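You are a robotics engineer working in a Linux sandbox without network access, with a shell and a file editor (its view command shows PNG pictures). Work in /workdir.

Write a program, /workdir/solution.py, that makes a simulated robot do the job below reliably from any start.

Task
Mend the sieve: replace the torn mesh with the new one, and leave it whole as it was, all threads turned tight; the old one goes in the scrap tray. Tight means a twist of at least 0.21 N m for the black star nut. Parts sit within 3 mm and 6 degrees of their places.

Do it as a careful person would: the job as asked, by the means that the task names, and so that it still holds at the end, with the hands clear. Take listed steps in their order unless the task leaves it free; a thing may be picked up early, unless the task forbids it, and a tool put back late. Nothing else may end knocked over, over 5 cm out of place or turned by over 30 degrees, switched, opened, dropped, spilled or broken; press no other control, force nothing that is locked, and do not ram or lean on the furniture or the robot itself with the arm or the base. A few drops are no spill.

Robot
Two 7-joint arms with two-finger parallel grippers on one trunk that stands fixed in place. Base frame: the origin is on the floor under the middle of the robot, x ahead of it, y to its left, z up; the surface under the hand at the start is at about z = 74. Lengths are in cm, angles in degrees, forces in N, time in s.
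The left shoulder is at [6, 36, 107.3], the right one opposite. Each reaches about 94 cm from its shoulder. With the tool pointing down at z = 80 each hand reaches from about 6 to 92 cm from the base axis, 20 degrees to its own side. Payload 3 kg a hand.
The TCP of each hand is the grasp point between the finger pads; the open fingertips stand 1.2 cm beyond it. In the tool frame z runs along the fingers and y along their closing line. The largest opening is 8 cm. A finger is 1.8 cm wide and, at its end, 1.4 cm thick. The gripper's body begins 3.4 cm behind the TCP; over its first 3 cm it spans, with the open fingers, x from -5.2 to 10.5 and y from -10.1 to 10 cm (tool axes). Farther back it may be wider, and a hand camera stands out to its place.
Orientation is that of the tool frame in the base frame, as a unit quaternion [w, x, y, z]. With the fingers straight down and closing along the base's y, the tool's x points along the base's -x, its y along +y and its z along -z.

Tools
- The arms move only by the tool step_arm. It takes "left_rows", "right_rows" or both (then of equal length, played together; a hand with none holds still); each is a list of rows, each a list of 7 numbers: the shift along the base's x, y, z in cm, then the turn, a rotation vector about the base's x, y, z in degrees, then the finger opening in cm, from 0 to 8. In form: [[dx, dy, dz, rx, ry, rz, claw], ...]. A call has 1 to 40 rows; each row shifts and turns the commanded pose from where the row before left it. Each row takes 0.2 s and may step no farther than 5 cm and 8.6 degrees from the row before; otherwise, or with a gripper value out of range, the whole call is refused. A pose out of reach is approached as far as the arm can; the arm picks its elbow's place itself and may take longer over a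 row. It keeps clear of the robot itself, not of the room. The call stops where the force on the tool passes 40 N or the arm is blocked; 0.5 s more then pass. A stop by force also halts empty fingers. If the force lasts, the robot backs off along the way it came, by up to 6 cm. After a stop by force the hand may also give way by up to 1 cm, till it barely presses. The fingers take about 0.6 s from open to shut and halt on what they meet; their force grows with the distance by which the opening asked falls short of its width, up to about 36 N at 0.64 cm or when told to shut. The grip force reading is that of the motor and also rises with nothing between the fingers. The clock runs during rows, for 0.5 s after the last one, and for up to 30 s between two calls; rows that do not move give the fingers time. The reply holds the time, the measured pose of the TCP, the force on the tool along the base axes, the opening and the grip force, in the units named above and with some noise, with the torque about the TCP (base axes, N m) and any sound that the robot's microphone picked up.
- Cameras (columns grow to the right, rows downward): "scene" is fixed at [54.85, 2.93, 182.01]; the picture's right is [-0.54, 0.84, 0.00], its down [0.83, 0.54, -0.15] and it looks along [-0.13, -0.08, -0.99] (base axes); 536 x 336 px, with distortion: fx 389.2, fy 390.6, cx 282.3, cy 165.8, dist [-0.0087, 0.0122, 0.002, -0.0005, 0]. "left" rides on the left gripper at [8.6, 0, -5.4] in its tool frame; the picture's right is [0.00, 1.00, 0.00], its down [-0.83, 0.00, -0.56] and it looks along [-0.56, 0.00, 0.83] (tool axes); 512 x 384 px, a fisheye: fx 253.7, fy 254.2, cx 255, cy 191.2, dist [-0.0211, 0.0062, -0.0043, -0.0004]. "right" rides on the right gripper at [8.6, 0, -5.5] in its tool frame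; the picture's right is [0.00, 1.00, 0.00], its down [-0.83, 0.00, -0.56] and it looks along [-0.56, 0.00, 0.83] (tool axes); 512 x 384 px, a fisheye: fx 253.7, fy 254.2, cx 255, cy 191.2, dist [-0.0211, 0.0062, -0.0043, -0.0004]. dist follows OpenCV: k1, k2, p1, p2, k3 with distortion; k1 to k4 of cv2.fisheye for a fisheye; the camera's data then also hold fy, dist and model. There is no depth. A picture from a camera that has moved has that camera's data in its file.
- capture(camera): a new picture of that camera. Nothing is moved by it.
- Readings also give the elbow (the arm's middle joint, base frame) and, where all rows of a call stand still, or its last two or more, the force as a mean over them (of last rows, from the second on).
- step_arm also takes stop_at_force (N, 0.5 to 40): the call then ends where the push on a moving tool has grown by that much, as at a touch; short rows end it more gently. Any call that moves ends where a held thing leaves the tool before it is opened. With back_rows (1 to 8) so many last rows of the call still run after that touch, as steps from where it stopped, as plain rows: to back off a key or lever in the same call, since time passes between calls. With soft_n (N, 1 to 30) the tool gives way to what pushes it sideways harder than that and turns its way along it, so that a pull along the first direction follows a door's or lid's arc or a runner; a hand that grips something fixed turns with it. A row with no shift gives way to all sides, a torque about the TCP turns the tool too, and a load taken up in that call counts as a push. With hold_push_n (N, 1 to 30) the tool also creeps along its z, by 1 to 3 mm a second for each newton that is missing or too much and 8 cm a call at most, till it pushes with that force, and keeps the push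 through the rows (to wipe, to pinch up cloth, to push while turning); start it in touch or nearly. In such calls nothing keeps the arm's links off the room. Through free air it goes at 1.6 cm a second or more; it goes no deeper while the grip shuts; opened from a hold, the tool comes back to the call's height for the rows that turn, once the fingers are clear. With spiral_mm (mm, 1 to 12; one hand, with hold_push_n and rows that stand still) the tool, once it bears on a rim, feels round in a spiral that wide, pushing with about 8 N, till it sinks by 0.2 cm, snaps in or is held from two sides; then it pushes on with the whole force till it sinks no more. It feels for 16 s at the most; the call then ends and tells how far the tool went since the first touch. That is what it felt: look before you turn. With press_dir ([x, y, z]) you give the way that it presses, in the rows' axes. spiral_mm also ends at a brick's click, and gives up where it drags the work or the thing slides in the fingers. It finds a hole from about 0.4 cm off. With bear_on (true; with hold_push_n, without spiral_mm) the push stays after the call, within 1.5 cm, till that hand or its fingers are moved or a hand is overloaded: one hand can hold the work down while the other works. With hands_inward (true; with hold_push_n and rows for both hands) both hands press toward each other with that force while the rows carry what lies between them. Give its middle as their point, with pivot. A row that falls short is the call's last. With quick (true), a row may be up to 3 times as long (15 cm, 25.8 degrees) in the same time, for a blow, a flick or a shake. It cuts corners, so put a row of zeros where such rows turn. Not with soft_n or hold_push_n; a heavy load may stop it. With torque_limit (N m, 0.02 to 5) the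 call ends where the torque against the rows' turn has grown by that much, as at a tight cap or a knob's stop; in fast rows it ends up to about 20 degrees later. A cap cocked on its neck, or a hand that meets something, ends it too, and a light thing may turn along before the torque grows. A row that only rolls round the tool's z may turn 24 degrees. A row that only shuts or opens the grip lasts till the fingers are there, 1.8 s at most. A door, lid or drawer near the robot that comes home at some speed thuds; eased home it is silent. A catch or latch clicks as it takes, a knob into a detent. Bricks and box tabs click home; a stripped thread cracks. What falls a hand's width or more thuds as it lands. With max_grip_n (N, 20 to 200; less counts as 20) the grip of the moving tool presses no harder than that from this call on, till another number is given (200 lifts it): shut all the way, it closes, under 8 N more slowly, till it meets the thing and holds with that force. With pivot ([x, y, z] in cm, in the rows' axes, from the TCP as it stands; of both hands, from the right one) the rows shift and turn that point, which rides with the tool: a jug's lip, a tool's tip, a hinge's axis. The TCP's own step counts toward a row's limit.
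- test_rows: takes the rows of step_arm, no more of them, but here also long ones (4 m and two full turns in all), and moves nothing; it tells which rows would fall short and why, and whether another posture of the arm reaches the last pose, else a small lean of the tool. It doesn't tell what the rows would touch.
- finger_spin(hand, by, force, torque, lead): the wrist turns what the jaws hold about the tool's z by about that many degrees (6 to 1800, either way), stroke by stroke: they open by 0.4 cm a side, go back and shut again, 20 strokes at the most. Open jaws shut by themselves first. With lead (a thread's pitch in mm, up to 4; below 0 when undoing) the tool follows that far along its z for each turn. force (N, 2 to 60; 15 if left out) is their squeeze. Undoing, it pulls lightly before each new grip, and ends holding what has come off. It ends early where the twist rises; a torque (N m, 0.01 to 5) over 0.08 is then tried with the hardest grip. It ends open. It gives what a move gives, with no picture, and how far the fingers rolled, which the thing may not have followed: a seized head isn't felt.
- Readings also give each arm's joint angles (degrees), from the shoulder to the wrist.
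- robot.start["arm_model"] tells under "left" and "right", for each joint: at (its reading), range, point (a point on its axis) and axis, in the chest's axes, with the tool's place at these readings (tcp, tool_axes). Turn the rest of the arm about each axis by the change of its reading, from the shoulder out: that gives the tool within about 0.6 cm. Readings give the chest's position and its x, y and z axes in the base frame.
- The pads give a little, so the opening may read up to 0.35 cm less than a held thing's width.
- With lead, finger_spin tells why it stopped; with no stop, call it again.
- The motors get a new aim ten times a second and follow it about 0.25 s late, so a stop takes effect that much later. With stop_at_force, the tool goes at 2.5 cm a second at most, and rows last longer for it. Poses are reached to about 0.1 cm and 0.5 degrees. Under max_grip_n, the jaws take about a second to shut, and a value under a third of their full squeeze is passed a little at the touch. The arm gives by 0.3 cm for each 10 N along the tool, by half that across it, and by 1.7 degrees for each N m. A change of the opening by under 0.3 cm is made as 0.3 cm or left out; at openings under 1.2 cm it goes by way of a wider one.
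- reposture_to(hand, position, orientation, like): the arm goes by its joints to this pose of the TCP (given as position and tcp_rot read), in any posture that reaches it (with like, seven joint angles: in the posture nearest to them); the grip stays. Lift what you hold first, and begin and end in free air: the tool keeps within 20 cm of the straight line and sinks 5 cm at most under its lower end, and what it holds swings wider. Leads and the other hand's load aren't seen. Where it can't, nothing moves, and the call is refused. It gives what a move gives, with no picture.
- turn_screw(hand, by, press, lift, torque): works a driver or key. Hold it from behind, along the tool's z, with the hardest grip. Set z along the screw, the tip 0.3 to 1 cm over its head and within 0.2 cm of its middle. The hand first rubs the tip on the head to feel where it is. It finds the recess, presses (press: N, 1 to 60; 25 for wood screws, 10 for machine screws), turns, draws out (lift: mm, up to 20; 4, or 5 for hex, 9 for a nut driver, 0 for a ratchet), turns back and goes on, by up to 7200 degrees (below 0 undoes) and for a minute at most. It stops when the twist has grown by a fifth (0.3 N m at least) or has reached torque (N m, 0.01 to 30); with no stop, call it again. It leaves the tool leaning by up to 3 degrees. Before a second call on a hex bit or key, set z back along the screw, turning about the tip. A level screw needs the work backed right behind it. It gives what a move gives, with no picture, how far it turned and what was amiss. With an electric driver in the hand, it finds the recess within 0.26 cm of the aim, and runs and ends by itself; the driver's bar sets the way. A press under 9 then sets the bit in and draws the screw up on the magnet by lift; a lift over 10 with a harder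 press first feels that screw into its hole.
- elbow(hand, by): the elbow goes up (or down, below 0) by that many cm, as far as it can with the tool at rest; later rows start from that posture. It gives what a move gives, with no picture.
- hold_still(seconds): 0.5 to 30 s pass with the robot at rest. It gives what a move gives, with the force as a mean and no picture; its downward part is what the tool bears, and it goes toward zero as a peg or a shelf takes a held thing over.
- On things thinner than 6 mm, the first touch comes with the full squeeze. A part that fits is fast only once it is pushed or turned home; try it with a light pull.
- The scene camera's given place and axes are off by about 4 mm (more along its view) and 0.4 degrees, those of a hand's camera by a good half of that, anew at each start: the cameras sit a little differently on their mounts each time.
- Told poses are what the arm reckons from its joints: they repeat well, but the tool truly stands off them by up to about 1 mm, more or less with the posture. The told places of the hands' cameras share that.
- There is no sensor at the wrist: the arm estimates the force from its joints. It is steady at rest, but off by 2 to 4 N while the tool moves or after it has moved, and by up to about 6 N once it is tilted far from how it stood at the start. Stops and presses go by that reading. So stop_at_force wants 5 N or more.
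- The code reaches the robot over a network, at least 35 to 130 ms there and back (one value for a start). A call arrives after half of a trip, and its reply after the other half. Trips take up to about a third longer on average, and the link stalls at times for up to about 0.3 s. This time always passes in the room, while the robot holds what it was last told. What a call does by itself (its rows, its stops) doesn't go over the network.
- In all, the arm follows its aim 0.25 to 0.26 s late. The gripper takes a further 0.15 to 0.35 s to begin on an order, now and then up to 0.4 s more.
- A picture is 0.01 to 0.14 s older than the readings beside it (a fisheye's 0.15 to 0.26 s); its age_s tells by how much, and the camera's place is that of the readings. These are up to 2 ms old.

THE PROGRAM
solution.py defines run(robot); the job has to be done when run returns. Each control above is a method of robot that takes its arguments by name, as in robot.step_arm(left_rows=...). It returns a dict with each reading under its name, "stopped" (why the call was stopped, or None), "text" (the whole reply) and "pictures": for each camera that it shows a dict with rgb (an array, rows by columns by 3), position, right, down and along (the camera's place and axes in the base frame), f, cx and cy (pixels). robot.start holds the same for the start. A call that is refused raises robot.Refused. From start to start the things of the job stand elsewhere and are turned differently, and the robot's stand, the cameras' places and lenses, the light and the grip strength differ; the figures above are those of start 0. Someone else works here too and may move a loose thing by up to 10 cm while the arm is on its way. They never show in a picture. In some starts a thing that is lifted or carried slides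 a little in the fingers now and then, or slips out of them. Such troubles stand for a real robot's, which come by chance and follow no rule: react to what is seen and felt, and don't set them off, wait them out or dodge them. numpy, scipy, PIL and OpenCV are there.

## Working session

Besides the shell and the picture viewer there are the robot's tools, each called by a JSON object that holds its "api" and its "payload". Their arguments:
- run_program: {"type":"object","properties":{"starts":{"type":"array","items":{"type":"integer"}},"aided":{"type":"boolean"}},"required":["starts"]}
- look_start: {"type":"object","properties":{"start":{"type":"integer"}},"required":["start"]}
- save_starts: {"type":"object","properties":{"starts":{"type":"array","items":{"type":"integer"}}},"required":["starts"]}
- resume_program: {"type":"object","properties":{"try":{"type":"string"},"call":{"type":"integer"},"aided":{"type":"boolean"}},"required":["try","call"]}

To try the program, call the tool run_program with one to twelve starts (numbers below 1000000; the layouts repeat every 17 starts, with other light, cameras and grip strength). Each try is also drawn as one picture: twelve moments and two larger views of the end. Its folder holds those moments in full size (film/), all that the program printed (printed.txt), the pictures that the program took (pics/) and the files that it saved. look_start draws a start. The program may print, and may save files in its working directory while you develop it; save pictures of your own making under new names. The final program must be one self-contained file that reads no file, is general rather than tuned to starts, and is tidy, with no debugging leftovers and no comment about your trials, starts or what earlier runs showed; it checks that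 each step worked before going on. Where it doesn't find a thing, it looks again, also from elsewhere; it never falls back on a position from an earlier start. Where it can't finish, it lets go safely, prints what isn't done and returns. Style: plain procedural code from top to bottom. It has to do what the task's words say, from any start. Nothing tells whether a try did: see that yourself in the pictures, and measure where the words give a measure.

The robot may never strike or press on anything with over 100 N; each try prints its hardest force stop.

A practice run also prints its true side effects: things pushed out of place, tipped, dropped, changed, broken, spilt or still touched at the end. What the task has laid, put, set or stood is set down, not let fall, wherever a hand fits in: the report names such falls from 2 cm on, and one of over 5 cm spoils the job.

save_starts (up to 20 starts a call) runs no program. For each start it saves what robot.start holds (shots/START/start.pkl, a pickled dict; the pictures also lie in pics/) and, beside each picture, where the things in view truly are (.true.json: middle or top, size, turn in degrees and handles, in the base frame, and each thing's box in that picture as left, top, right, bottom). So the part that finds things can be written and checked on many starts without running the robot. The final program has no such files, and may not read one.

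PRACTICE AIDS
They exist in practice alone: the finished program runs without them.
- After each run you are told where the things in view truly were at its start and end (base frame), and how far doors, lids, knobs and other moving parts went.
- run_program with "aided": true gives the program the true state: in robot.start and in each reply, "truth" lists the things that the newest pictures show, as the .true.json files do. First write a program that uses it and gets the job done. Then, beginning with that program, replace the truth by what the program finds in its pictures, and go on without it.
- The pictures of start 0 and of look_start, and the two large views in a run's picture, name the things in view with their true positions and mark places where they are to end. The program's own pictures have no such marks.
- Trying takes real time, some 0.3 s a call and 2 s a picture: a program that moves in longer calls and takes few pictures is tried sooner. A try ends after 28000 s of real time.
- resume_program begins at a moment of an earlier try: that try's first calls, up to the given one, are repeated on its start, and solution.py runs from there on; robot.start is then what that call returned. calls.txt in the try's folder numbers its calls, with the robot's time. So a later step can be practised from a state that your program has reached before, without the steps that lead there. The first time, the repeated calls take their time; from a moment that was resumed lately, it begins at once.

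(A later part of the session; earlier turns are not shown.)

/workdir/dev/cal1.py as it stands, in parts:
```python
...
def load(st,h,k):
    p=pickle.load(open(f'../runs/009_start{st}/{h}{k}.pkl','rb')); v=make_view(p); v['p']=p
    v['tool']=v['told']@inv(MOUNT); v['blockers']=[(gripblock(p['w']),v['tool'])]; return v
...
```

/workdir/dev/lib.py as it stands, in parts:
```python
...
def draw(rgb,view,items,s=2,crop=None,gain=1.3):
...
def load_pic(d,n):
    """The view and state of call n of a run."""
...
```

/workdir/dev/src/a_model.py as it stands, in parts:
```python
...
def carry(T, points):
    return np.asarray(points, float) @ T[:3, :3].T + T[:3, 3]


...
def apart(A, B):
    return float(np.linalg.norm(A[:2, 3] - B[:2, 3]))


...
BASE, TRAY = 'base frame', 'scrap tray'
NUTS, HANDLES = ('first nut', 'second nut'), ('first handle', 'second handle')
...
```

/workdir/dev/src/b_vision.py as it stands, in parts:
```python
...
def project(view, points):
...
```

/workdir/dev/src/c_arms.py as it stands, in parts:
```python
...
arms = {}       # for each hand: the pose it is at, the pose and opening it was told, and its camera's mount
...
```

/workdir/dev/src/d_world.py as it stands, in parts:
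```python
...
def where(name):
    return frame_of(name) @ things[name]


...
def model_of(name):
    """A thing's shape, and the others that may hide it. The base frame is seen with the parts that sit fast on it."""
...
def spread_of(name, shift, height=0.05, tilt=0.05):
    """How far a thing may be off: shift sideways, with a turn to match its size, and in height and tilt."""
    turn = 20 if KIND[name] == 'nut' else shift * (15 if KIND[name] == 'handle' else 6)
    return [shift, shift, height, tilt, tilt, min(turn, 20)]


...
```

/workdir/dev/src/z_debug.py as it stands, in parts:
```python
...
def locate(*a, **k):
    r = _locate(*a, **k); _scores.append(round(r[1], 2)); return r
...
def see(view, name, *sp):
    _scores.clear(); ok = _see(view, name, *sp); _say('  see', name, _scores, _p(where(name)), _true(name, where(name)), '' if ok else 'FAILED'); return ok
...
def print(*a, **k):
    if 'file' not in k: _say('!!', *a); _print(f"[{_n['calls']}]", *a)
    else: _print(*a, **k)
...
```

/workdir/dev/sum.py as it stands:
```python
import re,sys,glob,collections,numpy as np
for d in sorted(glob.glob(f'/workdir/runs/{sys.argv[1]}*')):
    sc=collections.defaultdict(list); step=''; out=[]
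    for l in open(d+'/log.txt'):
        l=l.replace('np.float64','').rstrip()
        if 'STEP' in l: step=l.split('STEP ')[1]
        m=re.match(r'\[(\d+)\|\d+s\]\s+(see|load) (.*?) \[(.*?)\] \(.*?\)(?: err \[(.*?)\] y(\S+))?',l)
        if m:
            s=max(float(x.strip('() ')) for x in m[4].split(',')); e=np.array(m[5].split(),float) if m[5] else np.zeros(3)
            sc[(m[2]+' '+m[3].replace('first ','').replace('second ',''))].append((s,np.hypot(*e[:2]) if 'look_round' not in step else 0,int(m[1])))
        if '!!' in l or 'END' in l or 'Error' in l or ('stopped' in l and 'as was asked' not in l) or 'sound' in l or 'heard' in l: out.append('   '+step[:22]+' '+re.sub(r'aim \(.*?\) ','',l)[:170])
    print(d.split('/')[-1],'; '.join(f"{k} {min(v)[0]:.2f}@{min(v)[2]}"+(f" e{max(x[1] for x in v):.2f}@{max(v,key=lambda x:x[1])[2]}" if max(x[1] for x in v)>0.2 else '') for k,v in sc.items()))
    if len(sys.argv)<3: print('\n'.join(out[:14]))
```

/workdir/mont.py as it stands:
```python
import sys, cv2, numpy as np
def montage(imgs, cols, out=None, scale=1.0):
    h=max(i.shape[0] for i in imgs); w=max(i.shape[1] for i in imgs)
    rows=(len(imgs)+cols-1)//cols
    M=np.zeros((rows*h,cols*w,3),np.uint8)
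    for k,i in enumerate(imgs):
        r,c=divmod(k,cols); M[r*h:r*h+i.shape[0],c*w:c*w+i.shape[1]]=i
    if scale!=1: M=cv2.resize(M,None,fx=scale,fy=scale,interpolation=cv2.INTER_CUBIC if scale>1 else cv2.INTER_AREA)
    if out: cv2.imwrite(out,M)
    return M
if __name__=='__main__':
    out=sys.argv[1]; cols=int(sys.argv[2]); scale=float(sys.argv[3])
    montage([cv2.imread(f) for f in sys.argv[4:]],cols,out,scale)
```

```bash
cd /workdir && head -32 runs/018_start10/printed.txt | cut -c1-260; python - <<'EOF'
import pickle
s=pickle.load(open('/workdir/shots/10/start.pkl','rb'))
print(s['arm_model']['right'])
EOF
```

```text
start t0.0 [46.13, 25.06, 106.74] 0.0 0.0 [6.0, -22.9, 8.7, 142.8, 3.9, 59.9, 12.1] [1.11, 35.31, 139.58] None
rp t9.7 [30.98, -32.01, 120.03] -0.2 0.3 [12.4, -56.4, -1.9, 145.2, -1.8, 91.1, 11.6] [-15.19, -40.91, 131.59] None
t: 9.7
left_position: [46.13, 25.05, 106.74]
left_tcp_rot: [0.0, 0.0, 1.0, 0.0]
left_force: [0.3, 1.0, 0.1]
left_wrist_torque: [-0.18, -0.04, 0.02]
left_gripper_width: 8.0
left_grip_force: 0.0
left_joint angles: [6.1, -22.9, 8.7, 142.8, 3.9, 59.9, 12.1]
left_elbow: [1.11, 35.31, 139.58]
right_position: [30.98, -32.01, 120.03]
right_tcp_rot: [0.001, 0.002, 1.0, -0.002]
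right_force: [-2.5, 1.0, -1.0]
right_wrist_torque: [-0.06, -0.23, -0.04]
right_gripper_width: 8.0
right_grip_force: 0.1
right_joint angles: [12.4, -56.4, -1.9, 145.2, -1.8, 91.1, 11.6]
right_elbow: [-15.19, -40.91, 131.59]
chest position: [0.01, -0.0, 107.31]
chest axes: [[1.0, -0.0001, 0.0], [0.0001, 1.0, 0.0], [0.0, 0.0, 1.0]]
m t14.0 [47.05, 3.03, 87.94] -154.0 0.3 [23.2, 14.6, 15.2, 131.9, -6.6, 34.4, -110.6] [19.58, 27.81, 135.89] None
+ t16.4 [47.08, 2.98, 87.93] 56.3 0.2 [52.0, 14.4, -12.9, 132.2, 5.9, 33.7, 90.9] [17.11, 24.8, 135.89] None
- t18.7 [47.08, 2.98, 87.94] -154.1 0.2 [23.3, 14.6, 15.1, 131.9, -6.5, 34.2, -110.8] [19.61, 27.8, 135.91] None
+ t21.1 [47.05, 3.03, 87.93] 56.3 0.1 [52.4, 14.4, -13.3, 132.2, 5.7, 33.8, 91.1] [17.0, 24.8, 135.92] None
- t23.4 [47.04, 3.0, 87.97] -154.5 0.2 [23.9, 14.5, 14.6, 132.1, -6.7, 34.0, -110.9] [19.38, 27.81, 135.9] None
+ t25.8 [47.07, 3.05, 87.97] 56.5 0.1 [49.7, 14.2, -10.7, 132.1, 4.8, 34.0, 91.8] [17.3, 25.09, 135.89] None
- t28.1 [47.07, 3.02, 87.94] -154.1 0.2 [21.6, 14.7, 16.8, 132.0, -7.9, 34.3, -109.7] [19.71, 28.01, 135.9] None
+ t30.5 [47.1, 3.05, 87.96] 56.5 0.1 [50.3, 14.3, -11.3, 132.1, 4.7, 33.9, 91.9] [17.21, 25.01, 135.88] None
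- t32.8 [47.14, 3.02, 87.95] -154.3 0.3 [21.9, 14.7, 16.5, 132.0, -7.8, 34.1, -110.0] [19.7, 28.0, 135.9] None
+ t35.2 [47.15, 2.99, 87.98] 56.3 0.1 [51.2, 14.4, -12.2, 132.1, 5.6, 33.9, 91.1] [17.21, 24.92, 135.9] None
- t37.5 [47.04, 2.98, 87.97] -154.2 0.1 [23.0, 14.6, 15.5, 132.0, -7.0, 34.2, -110.4] [19.5, 27.88, 135.88] None
{'at': [18.58, 3.04, 4.8, 120.66, -0.3, 56.31, 23.52], 'range': [[-164.0, 164.0], [-99.0, 99.0], [-164.0, 164.0], [6.0, 174.0], [-164.0, 164.0], [-33.0, 179.0], [-209.0, 119.0]], 'point': [[6.0, -36.0, 0.0], [6.0, -36.0, 0.0], [7.59, -35.47, 31.56], [15.15, -32.2, 31.12], [48.65, -17.65, 16.69], [48.65, -17.65, 16.69], [56.72, -14.13, 5.98]], 'axis': [[0.0, 0.0, 1.0], [-0.3187, 0.9479, 0.0], [0.0502, 0.0169, 0.9986], [-0.3967, 0.9179, 0.0044], [0.7628, 0.3324, -0.5547], [-0.3994, 0.9168, 0.0], [0.0, 0.0, -1.0]], 'slides': [False, False, False, False, False, False, False], 'tcp': [56.72, -14.13, -4.02], 'tool_axes': [[-1.0, -0.0004, 0.0], [-0.0004, 1.0, 0.0], [0.0, 0.0, -1.0]]}
```

```bash
cd /workdir && python dev/sum.py 017 q; grep -h "load new mesh\|load torn" runs/017_start{2,3,4,9,16,6}/log.txt | sed 's/np.float64//g; s/  */ /g' | cut -c1-150
```

```text
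017_start10 see base frame 0.72@9 e0.31@110; see nut 0.48@27; load nut 0.85@63
017_start11 see base frame 0.63@115 e0.34@64; see nut 0.50@28; load nut 0.61@119; see handle 0.88@129; load handle 0.77@135; see clamp frame 0.88@178 e1.94@178
017_start16 see base frame 0.64@117 e0.25@262; see nut 0.59@27; load nut 0.75@121; see handle 0.84@131; load handle 0.85@137; see clamp frame 0.89@239; load clamp frame 0.90@235; see torn mesh 0.80@186; see scrap tray 0.95@191 e0.54@191; load torn mesh 0.78@193; see new mesh 0.79@202; load new mesh 0.74@211
017_start2 see base frame 0.65@155 e0.49@147; see nut 0.56@24; load nut 0.67@440; see handle 0.86@153; load handle 0.88@288; see clamp frame 0.89@170; load clamp frame 0.92@247; see torn mesh 0.73@185; see scrap tray 0.93@192 e0.84@192; load torn mesh 0.83@194; see new mesh 0.76@202; load new mesh 0.71@209 e0.28@225
017_start3 see base frame 0.62@300 e0.31@131; see nut 0.60@108; load nut 0.66@103 e0.20@52; see handle 0.86@137; load handle 0.83@288; see clamp frame 0.89@154; load clamp frame 0.89@250; see torn mesh 0.66@183 e0.22@168; see scrap tray 0.99@188 e0.27@188; load torn mesh 0.79@190; see new mesh 0.09@200 e9.34@200; load new mesh 0.65@227
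017_start4 see base frame 0.65@487 e0.55@128; see nut 0.54@28; load nut 0.65@423; see handle 0.83@143; load handle 0.77@246; see clamp frame 0.89@163; load clamp frame 0.92@224; see torn mesh 0.78@178; see scrap tray 0.97@185 e0.70@185; load torn mesh 0.80@187; see new mesh 0.65@197; load new mesh 0.70@209
017_start6 see base frame 0.60@280 e0.39@235; see nut 0.69@75; load nut 0.73@52; see handle 0.74@121; load handle 0.76@127; see clamp frame 0.88@219; load clamp frame 0.89@226; see torn mesh 0.74@169 e0.28@167; see scrap tray 0.99@174; load torn mesh 0.66@176 e0.31@176; see new mesh 0.76@187; load new mesh 0.74@192 e0.21@196
017_start9 see base frame 0.59@292 e0.30@146; see nut 0.50@28; load nut 0.64@307 e0.24@118; see handle 0.84@292; load handle 0.79@282; see clamp frame 0.90@167; load clamp frame 0.91@242; see torn mesh 0.71@183; see scrap tray 0.98@190; load torn mesh 0.81@192; see new mesh 0.72@215; load new mesh 0.69@222
[194|361s] load torn mesh [0.83, 0.83] (-1.03 5.84 -3.06 y179.8 t0.7) err [-0.01 -0.1 -0.02] y0.3 truetilt 0
[209|382s] load new mesh [0.71, 0.71] (-1.04 -5.72 -2.94 y179.8 t0.6) err [0. 0.01 0.03] y0.2 truetilt 0
[211|384s] load new mesh [0.75, 0.71] (-1.26 -5.71 -2.95 y179.8 t0.7) err [0.04 0.15 0.03] y-0.2 truetilt 0
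[213|386s] load new mesh [0.74, 0.75] (-1.27 -5.71 -2.94 y179.8 t0.7) err [0.06 0.23 0.11] y0.3 truetilt 0
[217|389s] load new mesh [0.7, 0.77] (-0.97 -5.75 -3.04 y179.6 t2.1) err [-0.01 0. 0.03] y-0.7 truetilt 1
[221|394s] load new mesh [0.73, 0.73] (-0.98 -5.74 -3.04 y179.7 t2.3) err [ 0.07 -0.05 -0.03] y-0.1 truetilt 2
[223|397s] load new mesh [0.73, 0.74] (-0.97 -5.74 -3.05 y179.7 t2.2) err [-0.01 -0.02 -0.05] y-0.0 truetilt 0
[225|398s] load new mesh [0.72, 0.73] (-0.75 -5.74 -3.04 y179.7 t1.9) err [ 0. -0.28 0.03] y-0.6 truetilt 1
[230|408s] load new mesh [0.72, 0.71] (-0.95 -5.75 -3.05 y179.6 t1.9) err [-0.02 -0.02 0. ] y-0.3 truetilt 0
[190|351s] load torn mesh [0.79, 0.79] (-1.10 5.83 -3.06 y180.0 t0.6) err [0.02 0. 0.01] y-0.5 truetilt 0
[227|398s] load new mesh [0.65, 0.65] (-1.01 -5.76 -3.08 y-179.9 t0.3) err [0.03 0.01 0.04] y0.2 truetilt 0
[229|401s] load new mesh [0.73, 0.73] (-1.00 -5.74 -3.09 y179.6 t0.2) err [0.11 0.06 0.04] y-0.8 truetilt 0
[231|402s] load new mesh [0.77, 0.77] (-1.01 -5.75 -3.10 y179.7 t0.2) err [ 0.08 0.06 -0.04] y0.1 truetilt 1
[234|405s] load new mesh [0.75, 0.76] (-1.01 -5.76 -3.12 y179.7 t0.3) err [ 0.1 -0.01 0. ] y0.2 truetilt 0
[187|351s] load torn mesh [0.8, 0.8] (-1.03 5.76 -3.16 y-179.9 t0.9) err [-0.04 0.01 0.03] y-0.4 truetilt 1
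[202|372s] load new mesh [0.75, 0.75] (-1.00 5.77 -3.02 y-179.6 t0.3) err [-0.05 0.01 0.06] y-0.2 truetilt 0
[204|374s] load new mesh [0.76, 0.76] (-0.99 5.79 -3.04 y-179.9 t0.4) err [-0.01 0.05 0.07] y0.1 truetilt 0
[206|376s] load new mesh [0.74, 0.74] (-0.98 5.80 -3.05 y-180.0 t0.4) err [-0.06 0.03 -0.04] y0.1 truetilt 0
[209|378s] load new mesh [0.7, 0.7] (-0.98 5.76 -3.11 y-180.0 t1.0) err [-0.11 -0.03 0.02] y-0.3 truetilt 0
[192|364s] load torn mesh [0.81, 0.81] (-0.97 5.83 -3.06 y-180.0 t0.6) err [-0. -0. 0.09] y0.0 truetilt 0
[220|400s] load new mesh [0.77, 0.76] (-1.02 5.83 -3.00 y-179.8 t0.2) err [0. 0. 0.03] y0.4 truetilt 0
[222|403s] load new mesh [0.68, 0.69] (-1.00 5.84 -3.04 y179.9 t0.5) err [ 0.05 0.08 -0.02] y0.1 truetilt 0
[224|405s] load new mesh [0.69, 0.68] (-0.97 5.84 -3.02 y-179.7 t0.2) err [0.11 0.01 0.04] y0.0 truetilt 0
[228|408s] load new mesh [0.69, 0.7] (-0.98 5.81 -3.09 y179.9 t0.9) err [ 0.06 0.05 -0.03] y-0.5 truetilt 0
[193|352s] load torn mesh [0.77, 0.78] (-1.04 5.83 -3.09 y0.0 t0.7) err [0.09 0.12 0.07] y0.1 truetilt 0
[209|376s] load new mesh [0.75, 0.74] (-1.01 -5.76 -3.06 y179.8 t0.2) err [-0.01 -0.09 -0.02] y0.1 truetilt 0
[211|379s] load new mesh [0.74, 0.74] (-0.99 -5.75 -3.06 y179.7 t0.2) err [-0.03 -0.09 0.08] y0.1 truetilt 0
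[213|380s] load new mesh [0.75, 0.76] (-0.97 -5.76 -3.05 y180.0 t0.4) err [-0.03 -0.18 0.02] y0.3 truetilt 0
[216|383s] load new mesh [0.79, 0.8] (-0.99 -5.77 -3.08 y179.9 t0.1) err [-0. -0.12 0.03] y0.3 truetilt 0
[176|348s] load torn mesh [0.6, 0.66] (-1.11 6.01 -3.37 y-179.9 t3.4) err [ 0.31 -0.03 0.04] y-0.4 truetilt 3
[192|371s] load new mesh [0.72, 0.74] (-0.96 -5.79 -3.02 y-179.8 t0.3) err [ 0.02 0.04 -0.1 ] y0.7 truetilt 0
[194|374s] load new mesh [0.77, 0.77] (-0.82 -5.77 -3.00 y179.9 t0.3) err [ 0.11 -0.13 0.02] y-0.1 truetilt 0
[196|375s] load new mesh [0.79, 0.79] (-0.82 -5.77 -2.98 y179.9 t0.5) err [ 0.2 -0.05 -0.01] y0.4 truetilt 0
[199|378s] load new mesh [0.78, 0.78] (-0.95 -5.76 -2.98 y179.9 t0.4) err [0.12 0.09 0.05] y0.4 truetilt 0
```

```bash
cd /workdir && cat > dev/t8.py <<'EOF'
exec(open('/workdir/dev/lib.py').read())
ims=[]
for a in sys.argv[1:]:
    d,n=a.split(':'); v=load_pic('/workdir/runs/'+d,int(n))
    name=min(NUTS,key=lambda k:apart(where(k),arms[v['side']]['at']))
    see(v,BASE,0.25); part,h=model_of(name); T,s=locate(v,part,where(name),spread_of(name,0.12,0.12,0.7),h); print(a,s)
    c=project(v,carry(T,[0,0,1.]))
    crop=(c[0]-60,c[1]-55,c[0]+60,c[1]+55)
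    ims.append(draw(v['rgb'],v,[],3.5,crop,1.8)); ims.append(draw(v['rgb'],v,[(part,T)],3.5,crop,1.8))
montage(ims,4,'/workdir/view/a.png')
EOF
python dev/t8.py 017_start10:27 017_start9:28 017_start11:28 017_start4:28; grep -h "see first nut" runs/017_start10/log.txt | sed 's/np.float64//g; s/  */ /g' | cut -c1-130
```

```text
017_start10:27 0.48650571553991073
017_start9:28 0.49639798323144246
017_start11:28 0.500692134714153
017_start4:28 0.5400875617628739
[9|21s] see first nut [0.68] (46.80 24.48 81.32 y92.4 t0.0) err [-0. -0.02 0.02] y-2.6 truetilt 0 
[11|22s] see first nut [0.6] (46.78 24.43 81.31 y93.4 t0.1) err [-0.02 -0.07 0.01] y-1.6 truetilt 0 
[15|31s] see first nut [0.55] (46.62 24.25 81.39 y-56.1 t0.1) err [ 0.02 -0.05 -0.01] y-1.1 truetilt 0 
[19|40s] see first nut [0.57] (46.58 24.15 81.46 y153.9 t0.1) err [-0.02 -0.05 0.06] y-0.1 truetilt 0 
[23|50s] see first nut [0.59] (46.45 24.00 81.54 y4.4 t0.0) err [-0.05 -0.1 0.04] y-0.6 truetilt 0 
[27|59s] see first nut [0.48] (46.43 23.93 81.61 y-144.6 t0.0) err [ 0.03 -0.07 0.01] y0.4 truetilt 0 
[31|68s] see first nut [0.53] (46.38 23.80 81.68 y64.9 t0.1) err [-0.02 -0.1 -0.02] y-0.1 truetilt 0 
[35|77s] see first nut [0.57] (46.27 23.59 81.76 y-80.7 t0.0) err [-0.03 -0.11 0.06] y-0.7 truetilt 0 
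[39|86s] see first nut [0.6] (46.22 23.35 81.83 y130.1 t0.0) err [ 0.02 -0.05 0.03] y0.1 truetilt 0 
[43|94s] see first nut [0.58] (46.16 23.12 81.93 y-21.0 t0.0) err [-0.04 -0.08 0.03] y-1.0 truetilt 0 
[47|103s] see first nut [0.73] (46.13 22.93 81.99 y-169.9 t0.1) err [ 0.03 -0.07 0.09] y0.1 truetilt 0 
[51|112s] see first nut [0.61] (46.04 22.87 82.04 y34.1 t0.0) err [ 0.04 -0.03 0.04] y-0.9 truetilt 0 
[55|121s] see first nut [0.73] (45.94 22.57 82.05 y-120.9 t0.0) err [-0.06 -0.03 0.05] y-0.9 truetilt 0 
[68|140s] see first nut [0.79] (35.01 30.09 74.01 y-50.2 t0.4) err [ 0.12 -0.01 0.01] y-0.2 truetilt 0 
```

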